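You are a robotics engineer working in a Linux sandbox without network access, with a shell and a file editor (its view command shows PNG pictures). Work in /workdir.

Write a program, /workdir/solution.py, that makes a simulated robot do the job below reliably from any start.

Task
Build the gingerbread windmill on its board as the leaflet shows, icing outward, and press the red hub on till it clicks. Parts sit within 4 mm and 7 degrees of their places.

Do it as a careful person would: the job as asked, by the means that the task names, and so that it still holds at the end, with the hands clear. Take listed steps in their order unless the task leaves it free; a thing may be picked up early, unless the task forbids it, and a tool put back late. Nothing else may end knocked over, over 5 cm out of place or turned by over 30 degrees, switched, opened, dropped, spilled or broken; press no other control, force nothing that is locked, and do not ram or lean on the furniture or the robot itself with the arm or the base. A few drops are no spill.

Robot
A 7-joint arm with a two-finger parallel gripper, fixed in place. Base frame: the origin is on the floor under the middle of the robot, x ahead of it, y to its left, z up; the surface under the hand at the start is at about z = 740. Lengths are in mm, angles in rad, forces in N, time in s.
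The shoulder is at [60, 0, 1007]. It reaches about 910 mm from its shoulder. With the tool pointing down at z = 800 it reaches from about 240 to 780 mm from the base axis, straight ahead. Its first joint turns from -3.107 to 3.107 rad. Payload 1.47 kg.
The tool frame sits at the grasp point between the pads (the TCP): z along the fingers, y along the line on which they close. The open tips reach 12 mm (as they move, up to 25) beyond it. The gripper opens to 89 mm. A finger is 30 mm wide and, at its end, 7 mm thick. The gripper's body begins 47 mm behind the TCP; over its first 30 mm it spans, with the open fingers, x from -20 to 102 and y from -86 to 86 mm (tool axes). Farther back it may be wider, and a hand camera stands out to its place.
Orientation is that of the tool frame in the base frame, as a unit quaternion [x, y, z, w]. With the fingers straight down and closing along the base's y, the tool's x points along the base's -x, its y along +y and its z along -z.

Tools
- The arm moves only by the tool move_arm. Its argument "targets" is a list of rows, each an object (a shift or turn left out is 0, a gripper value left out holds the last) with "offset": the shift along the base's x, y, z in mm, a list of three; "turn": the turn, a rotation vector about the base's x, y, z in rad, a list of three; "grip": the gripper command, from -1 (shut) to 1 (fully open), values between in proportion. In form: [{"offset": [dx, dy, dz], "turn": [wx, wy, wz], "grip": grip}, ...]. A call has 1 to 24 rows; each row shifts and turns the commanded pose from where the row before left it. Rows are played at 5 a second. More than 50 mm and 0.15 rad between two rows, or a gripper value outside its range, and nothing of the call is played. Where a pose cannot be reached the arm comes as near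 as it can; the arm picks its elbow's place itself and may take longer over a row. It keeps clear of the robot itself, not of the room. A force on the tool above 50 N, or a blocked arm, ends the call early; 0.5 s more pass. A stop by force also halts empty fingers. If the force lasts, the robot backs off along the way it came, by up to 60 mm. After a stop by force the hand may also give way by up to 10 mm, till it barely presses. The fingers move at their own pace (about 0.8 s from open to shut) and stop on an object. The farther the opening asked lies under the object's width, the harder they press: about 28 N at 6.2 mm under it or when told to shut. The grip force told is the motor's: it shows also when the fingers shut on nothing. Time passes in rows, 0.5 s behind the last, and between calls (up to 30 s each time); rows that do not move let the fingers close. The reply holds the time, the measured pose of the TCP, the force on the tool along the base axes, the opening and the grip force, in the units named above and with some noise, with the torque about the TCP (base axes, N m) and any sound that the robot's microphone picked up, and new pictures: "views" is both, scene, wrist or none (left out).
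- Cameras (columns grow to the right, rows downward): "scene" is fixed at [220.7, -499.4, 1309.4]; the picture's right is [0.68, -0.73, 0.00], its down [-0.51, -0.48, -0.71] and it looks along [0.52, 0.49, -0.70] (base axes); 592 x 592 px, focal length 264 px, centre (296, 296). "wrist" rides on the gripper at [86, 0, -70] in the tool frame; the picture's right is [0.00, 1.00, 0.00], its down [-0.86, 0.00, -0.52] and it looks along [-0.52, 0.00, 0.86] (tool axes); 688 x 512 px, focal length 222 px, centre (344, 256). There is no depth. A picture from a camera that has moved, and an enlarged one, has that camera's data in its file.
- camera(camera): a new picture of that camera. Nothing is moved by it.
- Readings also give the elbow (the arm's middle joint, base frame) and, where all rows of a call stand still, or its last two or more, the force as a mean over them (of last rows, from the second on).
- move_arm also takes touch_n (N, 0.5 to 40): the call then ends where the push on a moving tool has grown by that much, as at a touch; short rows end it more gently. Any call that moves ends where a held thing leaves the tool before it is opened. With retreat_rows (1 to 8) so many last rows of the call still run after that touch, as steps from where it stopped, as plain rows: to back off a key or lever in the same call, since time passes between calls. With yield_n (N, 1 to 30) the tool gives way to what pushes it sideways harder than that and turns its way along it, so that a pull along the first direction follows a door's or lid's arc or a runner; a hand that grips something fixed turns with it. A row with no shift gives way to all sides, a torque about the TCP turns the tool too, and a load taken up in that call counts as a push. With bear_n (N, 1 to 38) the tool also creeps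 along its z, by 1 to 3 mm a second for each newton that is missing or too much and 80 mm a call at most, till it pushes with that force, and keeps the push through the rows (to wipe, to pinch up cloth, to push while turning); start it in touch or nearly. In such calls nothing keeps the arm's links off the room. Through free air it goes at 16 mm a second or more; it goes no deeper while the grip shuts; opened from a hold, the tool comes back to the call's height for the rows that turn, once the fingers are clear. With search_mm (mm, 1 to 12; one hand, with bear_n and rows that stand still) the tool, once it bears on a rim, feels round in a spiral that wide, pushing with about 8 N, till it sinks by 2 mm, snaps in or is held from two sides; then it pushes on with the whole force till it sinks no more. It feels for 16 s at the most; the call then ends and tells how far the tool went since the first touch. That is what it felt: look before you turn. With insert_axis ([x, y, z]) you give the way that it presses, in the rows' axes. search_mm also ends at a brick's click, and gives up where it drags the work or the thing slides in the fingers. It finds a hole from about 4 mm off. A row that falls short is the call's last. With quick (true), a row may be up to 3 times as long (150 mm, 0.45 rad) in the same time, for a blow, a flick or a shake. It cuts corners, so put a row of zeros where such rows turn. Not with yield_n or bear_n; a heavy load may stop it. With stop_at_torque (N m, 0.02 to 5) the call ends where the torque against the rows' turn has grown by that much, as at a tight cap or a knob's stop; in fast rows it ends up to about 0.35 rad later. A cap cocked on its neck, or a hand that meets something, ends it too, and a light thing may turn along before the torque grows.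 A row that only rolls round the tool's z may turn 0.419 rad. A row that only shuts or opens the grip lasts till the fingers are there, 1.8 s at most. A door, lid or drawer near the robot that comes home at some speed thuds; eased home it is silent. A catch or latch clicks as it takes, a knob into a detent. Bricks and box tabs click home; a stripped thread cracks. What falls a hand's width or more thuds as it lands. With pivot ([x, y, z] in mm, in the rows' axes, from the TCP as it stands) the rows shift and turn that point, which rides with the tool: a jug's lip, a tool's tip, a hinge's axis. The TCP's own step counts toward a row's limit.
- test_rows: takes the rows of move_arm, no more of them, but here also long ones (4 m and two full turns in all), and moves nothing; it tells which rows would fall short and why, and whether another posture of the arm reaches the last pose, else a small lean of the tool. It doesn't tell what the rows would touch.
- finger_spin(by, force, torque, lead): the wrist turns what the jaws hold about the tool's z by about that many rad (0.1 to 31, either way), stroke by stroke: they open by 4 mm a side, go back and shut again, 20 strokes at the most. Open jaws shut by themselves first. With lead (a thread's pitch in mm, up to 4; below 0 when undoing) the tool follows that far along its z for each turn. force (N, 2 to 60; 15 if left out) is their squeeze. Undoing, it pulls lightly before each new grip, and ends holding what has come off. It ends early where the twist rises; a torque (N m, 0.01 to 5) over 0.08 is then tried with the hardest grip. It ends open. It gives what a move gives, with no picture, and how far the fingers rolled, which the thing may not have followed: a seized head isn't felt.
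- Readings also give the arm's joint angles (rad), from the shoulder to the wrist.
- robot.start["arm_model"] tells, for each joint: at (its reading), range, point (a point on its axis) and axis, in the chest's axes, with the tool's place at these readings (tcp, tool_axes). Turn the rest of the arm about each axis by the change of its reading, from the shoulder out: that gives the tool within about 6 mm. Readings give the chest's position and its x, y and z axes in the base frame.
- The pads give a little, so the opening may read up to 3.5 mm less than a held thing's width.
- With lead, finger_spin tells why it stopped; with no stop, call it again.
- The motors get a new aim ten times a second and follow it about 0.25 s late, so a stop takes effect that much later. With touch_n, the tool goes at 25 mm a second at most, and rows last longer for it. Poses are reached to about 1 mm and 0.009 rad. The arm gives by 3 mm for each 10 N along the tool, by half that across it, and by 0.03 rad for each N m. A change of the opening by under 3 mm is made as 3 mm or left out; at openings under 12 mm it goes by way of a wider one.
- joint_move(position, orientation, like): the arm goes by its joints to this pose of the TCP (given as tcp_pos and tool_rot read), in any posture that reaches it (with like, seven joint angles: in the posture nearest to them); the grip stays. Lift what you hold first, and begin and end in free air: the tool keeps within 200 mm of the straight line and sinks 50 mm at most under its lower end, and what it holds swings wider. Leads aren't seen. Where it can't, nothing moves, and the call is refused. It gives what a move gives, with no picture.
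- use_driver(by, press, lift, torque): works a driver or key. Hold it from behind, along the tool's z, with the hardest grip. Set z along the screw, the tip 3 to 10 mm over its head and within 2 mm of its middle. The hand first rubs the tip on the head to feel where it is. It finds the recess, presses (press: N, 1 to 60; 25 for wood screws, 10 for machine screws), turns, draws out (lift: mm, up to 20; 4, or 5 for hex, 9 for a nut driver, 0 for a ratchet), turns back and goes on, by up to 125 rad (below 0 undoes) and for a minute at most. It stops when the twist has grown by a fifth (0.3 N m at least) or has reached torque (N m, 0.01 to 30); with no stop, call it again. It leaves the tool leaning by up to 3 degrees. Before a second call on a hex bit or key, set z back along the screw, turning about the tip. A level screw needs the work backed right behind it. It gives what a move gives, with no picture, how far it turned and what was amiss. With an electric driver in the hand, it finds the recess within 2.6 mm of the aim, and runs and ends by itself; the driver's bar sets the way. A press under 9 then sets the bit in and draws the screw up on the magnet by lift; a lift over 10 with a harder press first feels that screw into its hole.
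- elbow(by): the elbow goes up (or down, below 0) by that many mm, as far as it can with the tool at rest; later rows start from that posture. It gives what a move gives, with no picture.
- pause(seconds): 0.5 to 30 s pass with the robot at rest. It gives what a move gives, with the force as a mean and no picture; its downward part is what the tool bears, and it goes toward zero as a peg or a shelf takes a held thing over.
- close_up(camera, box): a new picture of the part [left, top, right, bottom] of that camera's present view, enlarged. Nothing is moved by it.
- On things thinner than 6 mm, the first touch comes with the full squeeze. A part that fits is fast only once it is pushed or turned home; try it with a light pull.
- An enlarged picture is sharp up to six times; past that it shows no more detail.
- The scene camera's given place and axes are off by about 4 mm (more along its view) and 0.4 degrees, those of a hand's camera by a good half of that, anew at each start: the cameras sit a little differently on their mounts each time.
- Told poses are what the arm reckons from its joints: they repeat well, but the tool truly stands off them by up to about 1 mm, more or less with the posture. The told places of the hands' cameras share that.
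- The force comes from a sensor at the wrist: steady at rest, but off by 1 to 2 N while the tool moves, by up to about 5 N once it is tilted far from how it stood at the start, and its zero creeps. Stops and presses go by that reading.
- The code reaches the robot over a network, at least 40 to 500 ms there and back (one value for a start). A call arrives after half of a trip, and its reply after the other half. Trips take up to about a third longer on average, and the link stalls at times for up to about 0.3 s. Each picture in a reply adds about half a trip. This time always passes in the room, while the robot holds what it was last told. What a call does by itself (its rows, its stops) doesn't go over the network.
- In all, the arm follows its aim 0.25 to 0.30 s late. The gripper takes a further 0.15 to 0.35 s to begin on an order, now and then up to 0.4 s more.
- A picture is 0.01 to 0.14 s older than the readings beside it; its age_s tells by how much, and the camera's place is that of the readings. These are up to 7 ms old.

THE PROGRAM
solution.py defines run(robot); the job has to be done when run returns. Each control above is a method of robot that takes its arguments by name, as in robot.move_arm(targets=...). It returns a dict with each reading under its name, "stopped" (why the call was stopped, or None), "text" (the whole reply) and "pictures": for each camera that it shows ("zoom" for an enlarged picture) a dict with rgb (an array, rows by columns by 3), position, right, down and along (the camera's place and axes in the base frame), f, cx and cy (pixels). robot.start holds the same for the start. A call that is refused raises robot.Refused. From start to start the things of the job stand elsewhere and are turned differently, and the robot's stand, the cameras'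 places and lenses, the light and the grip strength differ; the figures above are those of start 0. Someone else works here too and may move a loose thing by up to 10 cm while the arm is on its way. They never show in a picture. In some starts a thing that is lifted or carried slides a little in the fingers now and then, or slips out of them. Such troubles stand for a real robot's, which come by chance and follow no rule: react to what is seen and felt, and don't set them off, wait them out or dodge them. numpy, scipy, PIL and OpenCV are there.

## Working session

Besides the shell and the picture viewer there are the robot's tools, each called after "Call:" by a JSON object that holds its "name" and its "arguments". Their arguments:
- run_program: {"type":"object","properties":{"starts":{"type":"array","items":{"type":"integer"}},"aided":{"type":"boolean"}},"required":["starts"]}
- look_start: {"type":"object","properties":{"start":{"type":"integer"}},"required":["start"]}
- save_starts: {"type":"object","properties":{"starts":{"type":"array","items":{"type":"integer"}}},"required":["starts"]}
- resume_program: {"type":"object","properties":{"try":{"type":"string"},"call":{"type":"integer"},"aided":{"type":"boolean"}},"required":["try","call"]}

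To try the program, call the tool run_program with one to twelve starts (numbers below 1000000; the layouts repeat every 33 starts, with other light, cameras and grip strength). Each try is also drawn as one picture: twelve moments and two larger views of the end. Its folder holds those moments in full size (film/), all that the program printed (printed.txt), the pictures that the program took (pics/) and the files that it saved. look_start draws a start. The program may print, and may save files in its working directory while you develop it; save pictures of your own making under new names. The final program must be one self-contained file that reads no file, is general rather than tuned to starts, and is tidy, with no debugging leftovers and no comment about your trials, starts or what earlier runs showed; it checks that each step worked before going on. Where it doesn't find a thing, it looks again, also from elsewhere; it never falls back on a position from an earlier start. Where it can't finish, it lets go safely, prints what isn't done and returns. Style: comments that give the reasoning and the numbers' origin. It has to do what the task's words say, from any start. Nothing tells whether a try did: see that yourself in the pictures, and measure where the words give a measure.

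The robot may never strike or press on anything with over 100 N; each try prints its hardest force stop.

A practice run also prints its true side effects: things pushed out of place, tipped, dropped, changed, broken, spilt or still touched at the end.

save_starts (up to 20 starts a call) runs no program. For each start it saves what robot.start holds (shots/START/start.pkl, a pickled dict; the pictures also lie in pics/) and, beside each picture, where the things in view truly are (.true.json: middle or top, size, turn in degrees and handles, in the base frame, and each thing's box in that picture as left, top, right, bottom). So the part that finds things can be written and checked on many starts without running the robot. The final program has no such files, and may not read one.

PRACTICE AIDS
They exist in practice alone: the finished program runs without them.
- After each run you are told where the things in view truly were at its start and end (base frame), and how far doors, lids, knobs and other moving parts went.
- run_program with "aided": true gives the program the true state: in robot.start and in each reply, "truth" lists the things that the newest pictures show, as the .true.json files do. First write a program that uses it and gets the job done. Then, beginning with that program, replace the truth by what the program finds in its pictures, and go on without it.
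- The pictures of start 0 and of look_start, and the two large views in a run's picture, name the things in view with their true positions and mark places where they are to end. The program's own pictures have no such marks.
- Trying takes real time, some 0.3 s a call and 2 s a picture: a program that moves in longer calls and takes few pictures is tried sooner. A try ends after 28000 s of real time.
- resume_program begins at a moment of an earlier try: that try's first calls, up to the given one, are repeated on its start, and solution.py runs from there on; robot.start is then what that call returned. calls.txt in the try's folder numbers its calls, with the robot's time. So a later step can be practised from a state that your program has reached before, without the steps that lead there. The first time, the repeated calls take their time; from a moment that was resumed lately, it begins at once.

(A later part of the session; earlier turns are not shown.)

```bash
cd /workdir && ls && wc -l src/*.py
```

```text
cal0.pkl
dev2.py
devh.py
diag.txt
ed.py
fake.py
leaflets.pkl
lib.py
m.png
m2.png
mk.py
mont.py
o_034_start11_27.jpg
o_035_start20_23.jpg
o_035_start9_26.jpg
old
pics
rf.py
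runs
s1.py
s2.py
s3.py
s4.py
s5.py
s6.py
shots
sm.py
solution.py
src
src_v4
st.py
start0
t1.py
t10.py
t11.py
t12.py
t13.py
t14.py
t15.py
t16.py
t17.py
t18.py
t19.py
t2.py
t3.py
t4.py
t5.py
t6.py
t7.py
t8.py
t9.py
t9a.txt
tl.py
v
vis.py
    83 src/a_math.py
    92 src/b_solid.py
    20 src/c_tint.py
   298 src/d_vision.py
   193 src/e_kit.py
   144 src/f_arm.py
   263 src/g_rig.py
   187 src/h_find.py
   187 src/i_grasp.py
   204 src/j_survey.py
    84 src/k_seats.py
   506 src/l_job.py
    20 src/m_run.py
  2281 total
```

```bash
cd /workdir && cat src/i_grasp.py
```

```text
# ------------------------------------------------------- choosing the grasps

# pose: the tool in the part's frame; width: of the part between the pads; gape: of the jaws as they come and go;
# depth: how far the tips pass the part's top.
Grasp = collections.namedtuple("Grasp", "cost pose width gape depth")
# A way to take a part or to set it down: the part's pose, and the shift that frees it from its rack or seat.
Berth = collections.namedtuple("Berth", "cost pose out tag", defaults=[None])
Stance = collections.namedtuple("Stance", "cost berth q")
Plan = collections.namedtuple("Plan", "cost grasp pick drop")

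PLAY = 10           # the jaws stand this much wider than the part when they come and go
STANDOFF = 12       # free way left before a part or a seat, for the last look
ACROSS = pose(turn=EZ * np.pi / 2)


def pinches(solid, contact, width, plane, tilts, depths, step):
    """Grasps that close along y of `plane`, on `contact` points that lie in its x and z.

    The tool comes from above, tilted within that plane. A grasp is better the more of the contact
    the pads cover, the shorter the lever of the part's weight, and the more upright the tool.
    """
    found = []
    palm = [a[10:] for a in hand_boxes(round(width))]
    for tilt, side in itertools.product(tilts, (1, -1)):
        base = plane @ pose(turn=EY * tilt * DEG) @ frame((0, 0, 0), side * EX, -EZ)
        across, _, along = apply(inv(base), contact).T
        body = apply(inv(base), solid.cloud[::2])
        for x, depth in itertools.product(np.arange(-90, 91, step), depths):
            strip = np.abs(across - x) < 14
            if not strip.any():
                continue
            tip = along[strip].min() + depth
            tcp = np.array([x, 0, tip - reach_of_tips(width)])
            covered = strip & (along < tip - 1)
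            if covered.any() and box_distance(*palm, body - tcp) > 5:
                lever = np.linalg.norm((contact[covered].mean(0) - contact.mean(0))[:2])
                off_centre = across[covered].mean() - x
                # The camera sees the part's foot better when the tilt brings the camera down.
                cost = (0.5 * (tilt / 45) ** 2 + 0.3 * (lever / 50) ** 2 + 0.3 * (off_centre / 10) ** 2
                        + 0.004 * max(-side * tilt, 0))
                top = body[np.abs(body[:, 0] - x) < 20, 2].min()
                found.append((covered.sum(), cost, base @ pose(tcp), tip - top))
    most = max(f[0] for f in found)
    return sorted((Grasp(cost + 1.5 * (1 - n / most) ** 2, T, width, width + PLAY, depth)
                   for n, cost, T, depth in found if n > 0.18 * most), key=lambda g: g.cost)


def face_points(solid):
    """Points all over the middle plane of a biscuit."""
    loops = [np.float32(loop[:, [0, 2]]) for loop in next(f for f in solid.faces if f[1][1] < -0.99)[0]]
    grid = patch(*np.c_[solid.low, solid.high][[0, 2]], step=2)[:, :2]
    return np.array([(x, 0, z) for x, z in grid if sum(cv2.pointPolygonTest(p, (x, z), False) > 0 for p in loops) == 1])


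@functools.lru_cache(maxsize=None)
def grasps_of(kind, all_round=False):
    """Biscuits are taken by their faces, round parts across their axis: from above, or else from all other sides."""
    solid, others = SOLIDS[kind], range(75, 286, 15)
    if kind == "sack":
        return pinches(solid, np.linspace(3 * EZ, 20 * EZ, 18), 28, FLAT, others[:5] if all_round else range(0, 61, 10),
                       (7, 10, 13, 16), 5)
    if kind in ("axle", "hub", "stick"):
        ends, width, depths = dict(axle=((-COLLAR, 0), 24, (8, 13)), hub=((-15, 0), 24, (9, 14)),
                                   stick=((-50, 50), 16, (3.5, 5, 8)))[kind]
        tilts = (-90, -70, -55, 55, 70, 90) if all_round else range(-40, 41, 10)
        return pinches(solid, np.linspace(*ends, 30)[:, None] * EY, width, ACROSS, tilts, depths, 15 if kind == "stick" else 3)
    if all_round:
        return pinches(solid, face_points(solid), 2 * HALF, FLAT, others, (14, 24), 20)
    return pinches(solid, face_points(solid), 2 * HALF, FLAT, range(-60, 61, 15), (14, 19, 24, 30), 10)


def hub_end_grasps():
    disc = patch((-12, 12), (-12, 12), step=1.5)[:, [0, 2, 1]]
    disc = disc[np.linalg.norm(disc, axis=1) < 11] - 8 * EY
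    return pinches(SOLIDS["hub"], disc, 16, pose(-8 * EY), [0], (9, 10), 30)


# Where two edges of a biscuit face away from each other: their middle (x, z), their slope and how far apart they are.
# Walls and gables are too wide for the jaws, so there one finger goes into a slot.
RIMS = dict(wall=[(s * 47.6, z, 0, 14.75) for s in (1, -1) for z in (66, 84)],
            gable=[(s * 46.6, z, 0, 16.75) for s in (1, -1) for z in (16, 34)],
            roof=[(x, 37, 90, 74) for x in (-30, 0, 30)], fork=[(0, 30, 0, 54), (0, 52, 0, 40)],
            point=[(0, 30, 0, 54), (0, 52, 0, 40)], fence=[(0, 18, 0, 66), (0, 27, 0, 66), (9, 21.5, 90, 43)],
            sail=[(r * np.sin(a * DEG), r * np.cos(a * DEG), a, 28) for a in (45, 135, 225, 315) for r in (45, 70)])


def shallow_grasps(plane, width, gape, tilts, cost):
    """Grasps that reach 6 mm under the origin of a plane; leaning pads get there with a corner only."""
    for side, tilt in itertools.product((1, -1), np.radians(tilts)):
        corner = (2 * (np.tan(tilt) - 1 / np.tan(tilt)) if tilt else 0, 0, -6)     # centres the pads' triangle
        tool = plane @ pose(corner, EY * tilt) @ frame((-15 * np.sign(tilt), 0, reach_of_tips(width)), side * EX, -EZ)
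        yield Grasp(cost + 0.2 * tilt ** 2, tool, width, gape, 6 / np.cos(tilt))


def edge_grasps(kind):
    """Grasps for a biscuit that lies flat, on either face."""
    found = []
    for (x, z, slope, width), face in itertools.product(RIMS.get(kind, ()), (EY, -EY)):
        plane = pose((x, 0, z), EY * slope * DEG) @ frame(face * HALF, EZ, face)
        gape = width + (2 * (SLOT - HALF) if kind in ("wall", "gable") else PLAY)
        lever = np.linalg.norm((x, 0, z) - SOLIDS[kind].middle)
        found += shallow_grasps(plane, width, gape, (-60, -45, -30, -15, 15, 30, 45, 60), 1 + 0.3 * (lever / 50) ** 2)
    return found


def backed(tool, grasp):
    """The tool drawn back along its fingers till they are clear of the part."""
    return tool @ pose(-EZ * (grasp.depth + STANDOFF))


class End:
    """One end of a carry. Tells how well each grasp serves there, and keeps what it has worked out."""

    def __init__(self, rig, berths, but):
        self.rig, self.berths, self.reachable, self.best = rig, berths, {}, {}
        cloud = rig.cloud(but)
        distance = np.linalg.norm(cloud - berths[0].pose[:3, 3], axis=1)
        self.coarse = cloud[::4]
        self.near = np.vstack([cloud[distance < 130], self.coarse[(distance[::4] >= 130) & (distance[::4] < 400)]])

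    def reach(self, grasps):
        """Find the berths at which the arm can come, go and free the part, the easiest first."""
        grasps, arm = [g for g in grasps if id(g) not in self.reachable], self.rig.arm
        pairs = list(itertools.product(grasps, self.berths))
        if not pairs:
            return
        tools = np.array([berth.pose @ grasp.pose for grasp, berth in pairs])
        q, cost = arm.postures(tools)
        for others in ([backed(T, grasp) for T, (grasp, _) in zip(tools, pairs)],
                       [shifted(T, berth.out) for T, (_, berth) in zip(tools, pairs)]):
            alive = np.flatnonzero(np.isfinite(cost))
            if len(alive):
                there, reached = arm.follow(np.array(others)[alive], q[alive])
                steady = reached & (np.abs(there - q[alive]).max(1) < 1)
                cost[alive] = np.where(steady, np.maximum(cost[alive], arm.strain(there)), np.inf)
        found = [Stance(c + berth.cost, berth, posture) for c, (_, berth), posture in zip(cost, pairs, q)]
        for k, grasp in enumerate(grasps):
            self.reachable[id(grasp)] = sorted(found[k * len(self.berths):][:len(self.berths)], key=lambda s: s.cost)

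    def least(self, grasp):
        return self.reachable[id(grasp)][0].cost

    def stance(self, grasp):
        """The cheapest stance once tight places are paid for; it costs infinity if there is none."""
        if id(grasp) not in self.best:
            best = Stance(np.inf, None, None)
            for stance in self.reachable[id(grasp)]:
                if stance.cost >= best.cost:
                    break
                room = self.room(grasp, stance.berth)
                cost = stance.cost + 0.8 * (1 - room / 6) ** 2
                if room >= 0.7 and cost < best.cost and self.rig.arm_room(stance.q[None], self.coarse) > 12:
                    best = stance._replace(cost=cost)
            self.best[id(grasp)] = best
        return self.best[id(grasp)]

    def serving(self, grasps):
        """Those of the grasps that can be used here, the best first."""
        self.reach(grasps)
        return sorted((g for g in grasps if self.stance(g).berth), key=lambda g: g.cost)

    def room(self, grasp, berth):
        tool, room = berth.pose @ grasp.pose, 6
        for T, opening in ([(tool, grasp.gape), (tool, grasp.width)]
                           + [(between(tool, backed(tool, grasp), s), grasp.gape) for s in (0.5, 1)]
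                           + [(shifted(tool, berth.out * s), grasp.width) for s in (0.3, 0.6, 1)]):
            room = self.rig.hand_room(T, opening, self.near, enough=room)
            if room < 0.7:
                break
        return room


def plan(grasps, pick, drop):
    """The cheapest grasp that serves at both ends; the plan costs infinity if there is none."""
    best = Plan(np.inf, None, None, None)
    for first in range(0, len(grasps), 12):
        # Savings of under 0.3 are not worth a longer search.
        batch = [g for g in grasps[first:first + 12] if g.cost < best.cost - 0.3]
        pick.reach(batch)
        drop.reach(batch)
        for grasp in batch:
            if grasp.cost + pick.least(grasp) + drop.least(grasp) < best.cost:
                if grasp.cost + pick.least(grasp) + drop.stance(grasp).cost < best.cost:
                    here, there = pick.stance(grasp), drop.stance(grasp)
                    best = min(best, Plan(grasp.cost + here.cost + there.cost, grasp, here, there), key=lambda p: p.cost)
    return best
```

```bash
cd /workdir && sed -n 1,330p src/l_job.py
```

```text
# ------------------------------------------------------------------- the job

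FIRM = spread((0.7, 0.3, 0.7), (0.4, 0.5, 0.4))     # how well a part's pose between the pads is known when taken
SLID = spread((4, 0.5, 4), (0.6, 5, 0.6))           # and should it have slid between them


class Job:
    def __init__(self, robot):
        self.rig = Rig(robot)
        self.survey = Survey(self.rig)
        self.built = {}         # the part in each filled seat
        self.slips = collections.Counter()
        self.slid = np.eye(4)   # how the robot itself has moved the board

    @property
    def board(self):
        return self.survey.board

    def seat_pose(self, seat):
        """Where a seat is now: the parts have some play, and the seat goes with those that it lies on."""
        if not seat.anchors:
            return (seat.tray or self.board).at() @ seat.pose
        drawn = np.vstack([apply(SEATS[a].pose, contacts(seat.name, a)) for a in seat.anchors])
        real = np.vstack([apply(self.built[a].at(), contacts(seat.name, a)) for a in seat.anchors])
        turn = Rotation.align_vectors(real - real.mean(0), drawn - drawn.mean(0))[0]
        return pose(real.mean(0), turn.as_rotvec()) @ shifted(seat.pose, -drawn.mean(0))

    def way_out(self, seat):
        return self.seat_pose(seat)[:3, :3] @ seat.pose[:3, :3].T @ unit(seat.out)

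    def misfit(self, seat, part):
        """How far a part is off its place, as a share of the 4 mm and 7 degrees that are allowed."""
        at, shares = inv(self.board.at()) @ part.at(), []
        for twin in twins(seat.kind):
            off = inv(seat.pose @ twin) @ at
            axis = AXES.get(seat.kind)
            angle = np.linalg.norm(turn_of(off)) if axis is None else np.arccos(min(off[axis, axis], 1))
            shares.append(max(np.linalg.norm(apply(off, part.solid.middle) - part.solid.middle) / 4, angle / (7 * DEG)))
        return min(shares)

    def rests(self, part):
        """Free places on the trays, where a part can wait to be taken in another way."""
        others = self.rig.cloud([part, self.board] + self.survey.trays)
        for tray, packing in zip(self.survey.trays, PACKING):
            for place, height in resting_places(packing, part.name):
                if clearance(part.solid, tray.at() @ place, others) > 5:
                    yield Seat("rest", part.name, place, height * EZ, [], tray)

    # Choosing what to do

    def pick_end(self, part, at=None):
        at, out = part.at() if at is None else at, 30 * EZ
        for seat in SEATS.values():     # a part that sits amiss comes out the way that it went in
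            depth = np.linalg.norm(seat.out)
            if seat.kind == part.name and gap(self.board.at() @ seat.pose, at)[0] < min(depth, 55) + 15:
                out = self.way_out(seat) * (depth + STANDOFF)
        turns = twins(part.name) if part.name in AXES else [np.eye(4)]
        return End(self.rig, [Berth(0, at @ turn, out) for turn in turns], [part])

    def drop_end(self, seat, part=None):
        at, out = self.seat_pose(seat), self.way_out(seat) * (np.linalg.norm(seat.out) + STANDOFF)
        alike = twins(seat.kind)[:1 if seat.name == "bare spot" else None]
        offsets = [(0, twin) for twin in alike] if seat.tray else releases(seat.kind)
        return End(self.rig, [Berth(cost, at @ offset, out, offset) for cost, offset in offsets], [part])

    def by_way_of_a_rest(self, part, grasps, pick, drop):
        """The first carry of two, with the cost of both."""
        middle, options = (pick.berths[0].pose + drop.berths[0].pose) / 2, []
        for rest in sorted(self.rests(part), key=lambda r: np.linalg.norm((self.seat_pose(r) - middle)[:3, 3])):
            first = plan(grasps, pick, self.drop_end(rest, part))
            second = plan(grasps_of(part.name), self.pick_end(part, self.seat_pose(rest)), drop) if first.grasp else first
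            options.append((first.cost + second.cost, part, rest, first))
            if options[-1][0] < 2.5 + grasps[0].cost:
                break
        return options

    def by_way_of_a_bare_spot(self, part, grasps, pick):
        """A carry that lays a part down on the bare third of the first tray, flat and with its top toward the robot."""
        solid, tray, spots = part.solid, self.survey.trays[0], []
        others, lying = self.rig.cloud([part, tray, self.board]), part.at() @ pose(solid.middle)
        hinge = unit(np.cross(lying[:3, 1 if part.name in GROOVES else 2], EZ) + 1e-3 * EX)
        for x, yaw, lean in itertools.product((0, -75, 75), range(0, 360, 45), range(-75, 76, 25)):
            place = inv(tray.at()) @ pose(turn=EZ * yaw * DEG) @ pose(turn=hinge * lean * DEG) @ lying @ pose(-solid.middle)
            points = apply(place, solid.cloud)
            y = min(-105 - points[:, 1].mean(), -60 - points[:, 1].max())
            place = shifted(place, (x - points[:, 0].mean(), y, -points[:, 2].min()))
            at = tray.at() @ place
            worth = at[:3, 2] @ self.rig.inward(at) + (2 * abs(at[2, 1]) if part.name in GROOVES else at[2, 2])
            if clearance(solid, at, others) > 5:
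                spots.append((worth, Seat("bare spot", part.name, place, 10 * EZ, [], tray)))
        for _, spot in sorted(spots, key=lambda s: -s[0]):
            if (way := plan(grasps[:48], pick, self.drop_end(spot, part))).grasp:
                return [(way.cost + 50, part, spot, way)]
        return []

    def detours(self, part, seat, pick, drop):
        """Ways for a part that cannot be brought to its seat by a usual grasp."""
        kind = part.name
        cradled = kind == "hub" and part not in self.survey.astray
        grasps = pick.serving(hub_end_grasps() if cradled else grasps_of(kind) + grasps_of(kind, True) + edge_grasps(kind))
        if not grasps:
            return []
        options = self.by_way_of_a_rest(part, grasps, pick, drop)
        if kind in RIMS:
            direct = plan(grasps, pick, drop)
            options.append((direct.cost + 0.5, part, seat, direct))
        return [o for o in options if np.isfinite(o[0])] or self.by_way_of_a_bare_spot(part, grasps, pick)

    def loose(self, kind):
        return [part for part in self.survey.parts if part.name == kind and part not in self.built.values()]

    def choose(self, seats):
        """The farther seat comes first, since the hand leans in from the robot's side; with it the part that
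        leaves an easy second one. A part that lies amiss on the board goes before all, to its nearest seat."""
        seats = sorted(seats, key=lambda seat: -gap(self.seat_pose(seat), pose(self.rig.arm.shoulder))[0])
        kind = seats[0].kind
        parts = self.loose(kind)
        if amiss := [part for part in parts if part.parent is self.board][:1]:
            parts, seats = amiss, [min(seats, key=lambda seat: gap(self.seat_pose(seat), amiss[0].at())[0])]
        picks, drops = [self.pick_end(part) for part in parts], [self.drop_end(seat) for seat in seats]
        options = []
        for k, part in enumerate(parts):
            if kind == "hub" and abs(part.at()[2, 3] - TRAY_TOP - RESTING["hub"][0]) < 2:
                continue        # the posts of its cradle leave only its two ends to the fingers
            first = plan(grasps_of(kind), picks[k], drops[0])
            second = plan(grasps_of(kind), picks[1 - k], drops[1]).cost if len(parts) == len(seats) == 2 else 0
            options.append((first.cost + min(second, 50), part, seats[0], first))
        if not any(np.isfinite(option[0]) for option in options):
            if not plan(grasps_of(kind), drops[0], drops[0]).grasp:
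                raise OutOfReach(seats[0])
            options = [option for part, pick in zip(parts, picks) for option in self.detours(part, seats[0], pick, drops[0])]
        best = min(options, key=lambda o: o[0], default=(np.inf,))
        if not np.isfinite(best[0]):
            raise Trouble(f"the arm has no way to bring the {seats[0].name} to its place")
        return best[1:]

    # Taking a part

    def aim_at(self, part):
        """Fit a part, and all else on its tray, from just above the grasp. Tells whether it was there."""
        rig, base = self.rig, part.parent
        middle = apply(part.at(), part.solid.middle)
        view = rig.picture(apply(part.at(), part.solid.corners) + 50 * np.sign(apply(part.at(), part.solid.corners) - middle))
        if part in self.survey.astray:
            upward = np.abs(part.at()[2, :3])
            fit = rig.fit([view], [part], {part: spread(3 - 2.3 * upward, 0.5 + 3 * upward)})
        else:
            fit = rig.fit([view], self.survey.riders(base),
                          {base: spread((2, 2, 1), (0.1, 0.1, 0.4)), part: spread((0.7, 0.4, 0.2), (0.2, 0.1, 0.4))})
        return fit.shows(part)

    def reach_round(self, grasp, goal):
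        """Bring the open jaws round the part and shut them. A finger that lands beside a slot tries again to either side."""
        rig = self.rig
        for aside in (0, 0.9, -0.9, 1.8, -1.8) if grasp.gape < grasp.width + 3 else (0,):
            there = goal @ pose(EY * aside)
            rig.glide((there @ pose(-EZ * (grasp.depth + 3)), 6))
            rig.glide((there @ pose(-EZ * 3), min(3, grasp.depth / 5)), (there, 1.5), touch_n=3.5)
            if gap(rig.tool, there)[0] < 2.5:
                rig.jaws(0)
                return True
        return False

    def wedge(self, sack, goal):
        """Marzipan keeps a dent from 7 N on, and closing jaws can strike harder than that.

        So they are set 2 mm too narrow above the sack and slid down over its round shoulder, which holds it
        with 1.5 N. One that has slipped out before is taken more tightly.
        """
        rig = self.rig
        rig.glide((shifted(goal, 27 * EZ), 6))
        rig.jaws(max(26.1 - 0.4 * self.slips[sack], 25.2))
        rig.glide((shifted(goal, 18 * EZ), 1.5), (goal, 0.65), touch_n=9)
        return rig.tool[2, 3] < goal[2, 3] + 4.5

    def take(self, part, grasp, stance):
        rig = self.rig
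        part.place = part.place @ inv(part.at()) @ stance.berth.pose
        rig.jaws(grasp.gape)
        rig.travel(backed(part.at() @ grasp.pose, grasp), stance.q)
        if not self.aim_at(part):
            raise Trouble(f"the {part.name} is not where it was seen")
        goal = part.at() @ grasp.pose
        if not (self.wedge(part, goal) if part.name == "sack" else self.reach_round(grasp, goal)):
            self.back_off(grasp)
            raise Trouble(f"the fingers met something on their way to the {part.name}")
        # The pads centre and square the part; what is left of the miss lies in their plane.
        miss = twist(inv(rig.tool) @ goal) * (1, 0, 1, 0, 1, 0)
        if not grasp.width - 5 < rig.opening < grasp.width + 1.5:
            self.back_off(grasp)
            raise Trouble(f"the jaws have missed the {part.name}")
        rig.hold.place = pose(EZ * (reach_of_tips(grasp.width) - 8))
        part.place, part.parent = inv(rig.hold.place) @ pose(miss[:3], miss[3:]) @ inv(grasp.pose), rig.hold
        rig.held, rig.held_opening = part, rig.opening
        if not rig.glide((shifted(rig.tool, stance.berth.out), 4), touch_n=8):
            rig.glide((goal, 4), touch_n=3)
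            self.back_off(grasp)
            raise Trouble(f"the {part.name} does not come out")

    def back_off(self, grasp):
        """Let go of what is held, and draw the fingers back from round it."""
        if self.rig.held:
            self.rig.let_go()
        self.rig.jaws(grasp.gape)
        self.rig.glide((backed(self.rig.tool, grasp), 5))

    # Setting it down

    def observe(self, seat, part, play=0.6, whole=False, bold=False):
        """Fit a part, held or set down, and all round its seat. Tells whether the part was made out.

        Each camera shows the part and the seat in one picture, so the arm's own errors drop out.
        """
        rig, base = self.rig, seat.tray or self.board
        both = np.vstack([apply(at, part.solid.corners) for at in (part.at(rig.tool), self.seat_pose(seat))])
        area = np.vstack([both + way for way in np.r_[np.eye(3), -np.eye(3)] * 35])
        views = [rig.picture(None if whole else area), rig.picture(area, rig.scene)]
        if whole and not self.survey.board_stays(views[0]):
            raise Moved("the board is not where it was")
        others = [t for t in rig.things if t.parent is base and t is not part]
        free = {base: spread((1.2, 1.2, 0.7), (0.1, 0.1, 0.3)), rig.scene: spread(1, 0.05)}
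        if not seat.tray:
            anchors = [self.built[a] for a in seat.anchors]
            free.update({t: spread((play, play, 0.2), 0.7 * play) if t in anchors else spread(0.3, 0.25) for t in others})
        mover = rig.hold if part is rig.held else part
        before = {body: body.place for body in [mover, *free]}
        fit = rig.fit(views, [part, base] + others, {**free, mover: FIRM if part is rig.held else spread(1, 1)})
        if not seat.tray and fit.support[base] < 0.4:
            for body, place in before.items():
                body.place = place
            raise Moved("the board is not where it was")
        return self.cast_about(views, part, mover, before[mover], fit, bold)

    def cast_about(self, views, part, mover, expected, fit, bold):
        """Try poses farther off, which have to explain clearly more of the contour than the fit at hand.

        The icing repeats every 11 to 13 mm, so a held part is tried at every 8 mm that it may have slid down.
        Seen only edge-on, a part fits anywhere along the line of sight; such a pose is a reason to look
        again, and is believed only if `bold`.
        """
        rig, near, best = self.rig, mover.place, mover.place
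        doubt, guesses = spread(4, 5), [(0, 0)]
        if part is rig.held:
            doubt, guesses = SLID, [(slid, 0) for slid in (0, 8, 16, 24)] + [(0, a) for a in (20, -20, 45, -45, 70, -70)]
        down = unit(-mover.at(rig.tool)[2, :3] * (1, 0, 1) + 1e-3 * EZ)
        for slid, swung in guesses:
            if (slid and fit.support[part] > 0.85) or (swung and fit.support[part] > 0.55):
                break
            mover.place = expected @ pose(down * slid, EY * swung * DEG)
            for _ in range(2):
                wide = rig.fit(views, [part], {mover: doubt})
            if wide.merit(part) > fit.merit(part) + 5 + 0.02 * fit.length[part]:
                fit, best = wide, mover.place
        found, sure = fit.support[part] > 0.45, bold or fit.spread[mover][:3].max() < 0.8
        mover.place = (best if sure else near) if found else expected
        return found and (sure or gap(near, best)[0] < 2)

    def present(self, seat):
        """Hold the part up over its seat, turned so that the scene camera sees much of it, and fit it there."""
        rig, part = self.rig, self.rig.held
        over = shifted(rig.tool, self.seat_pose(seat)[:3, 3] - part.at(rig.tool)[:3, 3])
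        tools = np.array([shifted(over, EZ * lift + rig.inward(over) * near) @ pose(turn=over[2, :3] * turn * DEG)
                          for lift, near in ((70, 0), (130, 0), (200, 0), (130, 100), (200, 200))
                          for turn in (0, 30, -30, 60, -60, 90, -90)])
        q, strain = rig.arm.postures(tools)
        shown = np.array([rig.shown(T, p) if np.isfinite(s) and rig.free([T], 25) else 0
                          for T, p, s in zip(tools, q, strain)])
        rig.visit(tools[[k for k in np.argsort(-shown) if shown[k] > 0.6 * shown.max()]], 25)
        if not self.observe(seat, part, bold=True) and rig.grip < 0.6:
            raise Dropped(f"the {rig.let_go().name} is no longer in the fingers")

    def advance(self, goal, way, start):
        """Bring the held part along a way to a goal, from `start` mm before it. Tells how far it falls short.

        A push from above is borne by the board; one from the side tips the house at some 2 N.
        """
        rig, part = self.rig, self.rig.held
        touch, end = (3, -1) if way[2] > 0.5 else (1.5, 0.3)
        ahead = part.solid.cloud @ goal[:3, :3].T @ way
        tip = part.solid.cloud[ahead < ahead.min() + 1].mean(0)
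        stages, stalled = [*np.linspace(start, 2, 2 + int(start / 20)), end], np.inf
        while stages:
            # The arm leaves small turns undone, so each stage steers the part's leading end and not the tool.
            miss = apply(goal, tip) + way * stages[0] - apply(part.at(rig.tool), tip)
            through = rig.glide((shifted(rig.tool, miss), 1.5 if stages[1:] else 0.7), touch_n=touch)
            left = (apply(part.at(rig.tool), tip) - apply(goal, tip)) @ way
            if through:
                stages.pop(0)
            elif left < 1.5 or left > stalled - 1:
                break
            else:
                stalled = left
        return left

    def insert(self, seat, grasp, stance, wary):
        """One attempt at bringing the held part into a seat. Tells whether it got there."""
        rig, part = self.rig, self.rig.held

        def check(whole=False):
            seen = self.observe(seat, part, whole=whole)
            slid = np.linalg.norm(apply(part.at(grasp.pose), part.solid.corners) - part.solid.corners, axis=1).max()
            if slid > 5 or (wary and not seen):
                raise Slid(f"the {part.name} may have slid in the fingers")

        rig.travel(shifted(stance.berth.pose, stance.berth.out) @ grasp.pose, stance.q, lambda: check(not seat.tray))
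        check()
        goal, way = self.seat_pose(seat) @ stance.berth.tag, self.way_out(seat)
        depth = np.linalg.norm(seat.out)
        before = shifted(goal, way * (depth + 6)) @ inv(part.at(np.eye(4)))
        rig.glide((before, 3))
        if self.advance(goal, way, depth + 2) < 2:
            return True
        rig.glide((shifted(before, way * (STANDOFF - 6)), 3))
        return False

    def reconsider(self, seats, grasp):
        """The first of the seats that the part can go into the way it is held now, with that grasp and a stance."""
        part = self.rig.held
        body = apply(part.at(np.eye(4)), part.solid.cloud)
        top = body[np.abs(body[:, 0]) < 20, 2].min(initial=0)
        grasp = grasp._replace(pose=inv(part.at(np.eye(4))), depth=reach_of_tips(grasp.width) - top)
        for seat in seats:
            drop = self.drop_end(seat, part)
            drop.reach([grasp])
            if drop.stance(grasp).berth:
                return seat, grasp, drop.stance(grasp)
        raise Trouble(f"the {part.name} sits too badly in the fingers to be set down")

    def put(self, seat, grasp, stance):
```

```bash
cd /workdir && sed -n 330,510p src/l_job.py; cat src/m_run.py
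```

```text
    def put(self, seat, grasp, stance):
        """Set the held part into a seat; if it will not go in, into a rest, to be taken anew."""
        part = self.rig.held
        for attempt in range(8):
            try:
                if attempt:
                    self.present(seat)
                    seat, grasp, stance = self.reconsider([seat] * (attempt != 4) + [*self.rests(part)], grasp)
                if self.insert(seat, grasp, stance, wary=attempt == 0):
                    break
            except Moved:
                self.survey.follow_board()
            except (NoWay, Slid) as trouble:
                print(f"Trying again: {trouble}")
        else:
            raise Trouble(f"the {part.name} does not go into any place")
        self.back_off(grasp)
        base = seat.tray or self.board
        part.place, part.parent = inv(base.at()) @ self.seat_pose(seat), base
        if seat.name != "bare spot":
            self.survey.astray.discard(part)
        if not self.observe(seat, part) or not (seat.tray or self.misfit(seat, part) < 1):
            raise Trouble(f"the {part.name} is not seen where it was set down")

    def press_hub(self):
        """The house stands loose and tips at some 2 N, so the jaws pinch hub and front gable together instead.

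        The tips stop 1 mm above the axle, where the front finger still has 5 mm of the hub's face.
        """
        rig = self.rig
        axle, hub, gable = (self.built[name] for name in ("axle", "hub", "front gable"))
        seat = SEATS["hub"]._replace(anchors=["axle", "sail"] + GABLES)

        def astride(height, side):
            front, back = apply(hub.at(), -16 * EY), apply(gable.at(), (0, HALF, RIDGE))
            ends = apply(inv(axle.at()), [front, back])[:, 1]
            across = np.cross(axle.at()[:3, 1], EZ) * side
            return frame(apply(axle.at(), EY * ends.mean()) + EZ * (height + reach_of_tips(54)), across, -EZ)

        for _ in range(4):
            rig.jaws(56 + PLAY)
            if not rig.visit([astride(45, side) for side in (1, -1)], margin=3):
                raise Trouble("the arm cannot get over the hub")
            side = min((1, -1), key=lambda s: gap(rig.tool, astride(45, s))[1])
            try:
                self.observe(seat, hub)
                rig.glide((astride(36, side), 4))
                if rig.glide((astride(6, side), 3), touch_n=3):
                    rig.jaws(0)
                rig.jaws(56 + PLAY)
                rig.glide((astride(45, side), 5))
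                self.observe(seat, hub, play=1.2)
            except Moved:
                self.survey.follow_board()
            if self.clicked():
                return
        raise Trouble("the hub has not clicked")

    def clicked(self):
        return any("snap" in sound or "click" in sound for sound in self.rig.sounds)

    # Moving the board

    def better_place(self, seat):
        """A place for the board that brings a seat in reach; at 45 mm and 15 degrees it is not yet out of place."""
        rig, board, options = self.rig, self.board, []
        now, home, others = board.place, board.place @ inv(self.slid), rig.cloud(self.survey.riders(board))
        for way, turn in itertools.product(np.arange(8) * np.pi / 4, (0, 15, -15)):
            board.place = shifted(home, 45 * level(heading(rig.inward(home)) + way)) @ pose(turn=EZ * turn * DEG)
            if all(clearance(board.solid, between(now, board.place, share), others) > 2 for share in (0.4, 0.7, 1)):
                drop = self.drop_end(seat)
                cost = plan(grasps_of(seat.kind), drop, drop).cost
                options.append((cost + 0.03 * abs(turn) - np.cos(way), board.place))
        board.place = now
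        cost, place = min(options, key=lambda o: o[0], default=(np.inf, None))
        if not np.isfinite(cost):
            raise Trouble(f"the arm cannot get at the place of the {seat.name}")
        return place

    def slide_board(self, seat):
        """Pinch the empty rails of a fence, 16.3 mm across and 7 mm high, and slide the board by them."""
        rig, board = self.rig, self.board
        step, end = inv(board.place) @ self.better_place(seat), End(rig, [Berth(0, board.place, 0 * EZ)], [board])
        way = plan([grasp for name in FENCES if name not in self.built for grasp in shallow_grasps(
            shifted(SEATS[name].pose, 7.3 * EZ), 16.3, 16.3 + PLAY, (0, 15, -15, 30, -30), 0)], end, end)
        if not way.grasp:
            raise Trouble("the fingers find no hold on the board")
        rig.jaws(way.grasp.gape)
        rig.travel(backed(board.place @ way.grasp.pose, way.grasp), way.pick.q)
        if self.survey.board_stays(rig.picture()) and self.reach_round(way.grasp, board.place @ way.grasp.pose):
            start = rig.tool
            rig.glide((board.place @ step @ inv(board.place) @ start, 2), touch_n=25)
            step = inv(board.place) @ rig.tool @ inv(start) @ board.place
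            step = pose(step[:3, 3] * (1, 1, 0), turn_of(step) * EZ)
            board.place, self.slid = board.place @ step, self.slid @ step
        self.back_off(way.grasp)
        self.survey.follow_board()

    # The whole job

    def carry(self, seats):
        """Bring one part toward one of the seats. Whatever goes wrong, the part is found again and its pose known."""
        rig = self.rig
        try:
            part, seat, way = self.choose(seats)
        except OutOfReach as trouble:
            return self.slide_board(*trouble.args)
        rested = part.at()
        try:
            self.take(part, way.grasp, way.pick)
            self.put(seat, way.grasp, way.drop)
        except Trouble as trouble:
            if rig.held:
                raise
            print(f"Trying again: {trouble}")
            if isinstance(trouble, Dropped):
                self.slips[part] += 1
                self.back_off(way.grasp)
            if isinstance(trouble, Moved):
                self.survey.follow_board()
            last, part.place, part.parent = part.at(), rested, None
            self.survey.locate(part, apply(last, part.solid.middle), [rested, last, self.seat_pose(seat)])
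        for seat in seats:
            if self.misfit(seat, part) < 1:
                self.built[seat.name] = part

    def gather_sacks(self, count):
        """The sacks stand or lie anywhere and were seen from afar at best, so each gets a close look."""
        while len(self.loose("sack")) < count:
            self.survey.add(Body("sack", SOLIDS["sack"], pose(self.board.at()[:3, 3] - 100 * EZ)))
        for sack in self.loose("sack"):
            self.survey.locate(sack, sack.at()[:3, 3])

    def build(self):
        for step in STEPS:
            for attempt in itertools.count():
                seats = [seat for seat in step if seat.name not in self.built]
                if not seats:
                    break
                if attempt == 6 * len(step):
                    raise Trouble(f"the {seats[0].name} does not stay in its place")
                if attempt == 0 and seats[0].kind == "sack":
                    self.gather_sacks(len(seats))
                self.carry(seats)
            if step[0].kind == "hub" and not self.clicked():
                self.press_hub()

    def inspect(self):
        """A last look from all sides. Tells which parts are off their places, and frees those that can be set anew."""
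        rig, board, amiss = self.rig, self.board, []
        views = self.survey.look_round(board.at()[:3, 3], 170)
        if not self.survey.board_stays(views[0]):
            self.survey.follow_board()
            views = self.survey.look_round(board.at()[:3, 3], 170)
        rig.fit(views, self.survey.riders(board), {board: spread((2, 2, 1), (0.1, 0.1, 0.5)), rig.scene: spread(1, 0.05)})
        for name, part in list(self.built.items()):
            fit = rig.fit(views, [part], {part: spread(1, 1)})
            gone = fit.length[part] > 100 and fit.support[part] < 0.3 and fit.cover[part] < 0.5
            if gone or self.misfit(SEATS[name], part) > 1:
                amiss.append(name)
                if part.name in ("stick", "point", "fence", "sack"):    # nothing rests on these
                    self.survey.locate(part, apply(part.at(), part.solid.middle), [part.at()])
                    if self.misfit(SEATS[name], part) > 1:
                        del self.built[name]
        return amiss

    def withdraw(self):
        """Lower what is still held onto a tray till it touches, let go, and take the hand up out of the way."""
        rig = self.rig
        if part := rig.held:
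            middle = apply(part.at(rig.tool), part.solid.middle)
            rig.visit([shifted(rig.tool, apply(tray.at(), (x, 0, height)) - middle)
                       for height in (150, 220) for tray in self.survey.trays for x in (-100, 0, 100)])
            rig.glide((shifted(rig.tool, -400 * EZ), 5), touch_n=2)
            rig.let_go()
            rig.jaws(rig.opening + 2 * PLAY)
        rig.follow(rig.perches(rig.tool, rig.q, rig.cloud()[::3])[1:4])


def run(robot):
    job, amiss = Job(robot), []
    try:
        job.survey.begin()
        for _ in range(3):
            job.build()
            amiss = job.inspect()
            if len(job.built) == len(SEATS):
                break
    except (Trouble, robot.Refused) as trouble:
        print(f"Giving up: {trouble}")
    try:
        job.withdraw()
    except (Trouble, robot.Refused) as trouble:
        print(f"The hand could not be taken clear: {trouble}")
    undone = [f"{name} not in its place" for name in SEATS if name in amiss or name not in job.built]
    undone += [] if job.clicked() else ["hub not clicked on"]
    print("Not done: " + ", ".join(undone) if undone else "The windmill is built, and the hub has clicked.")
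```

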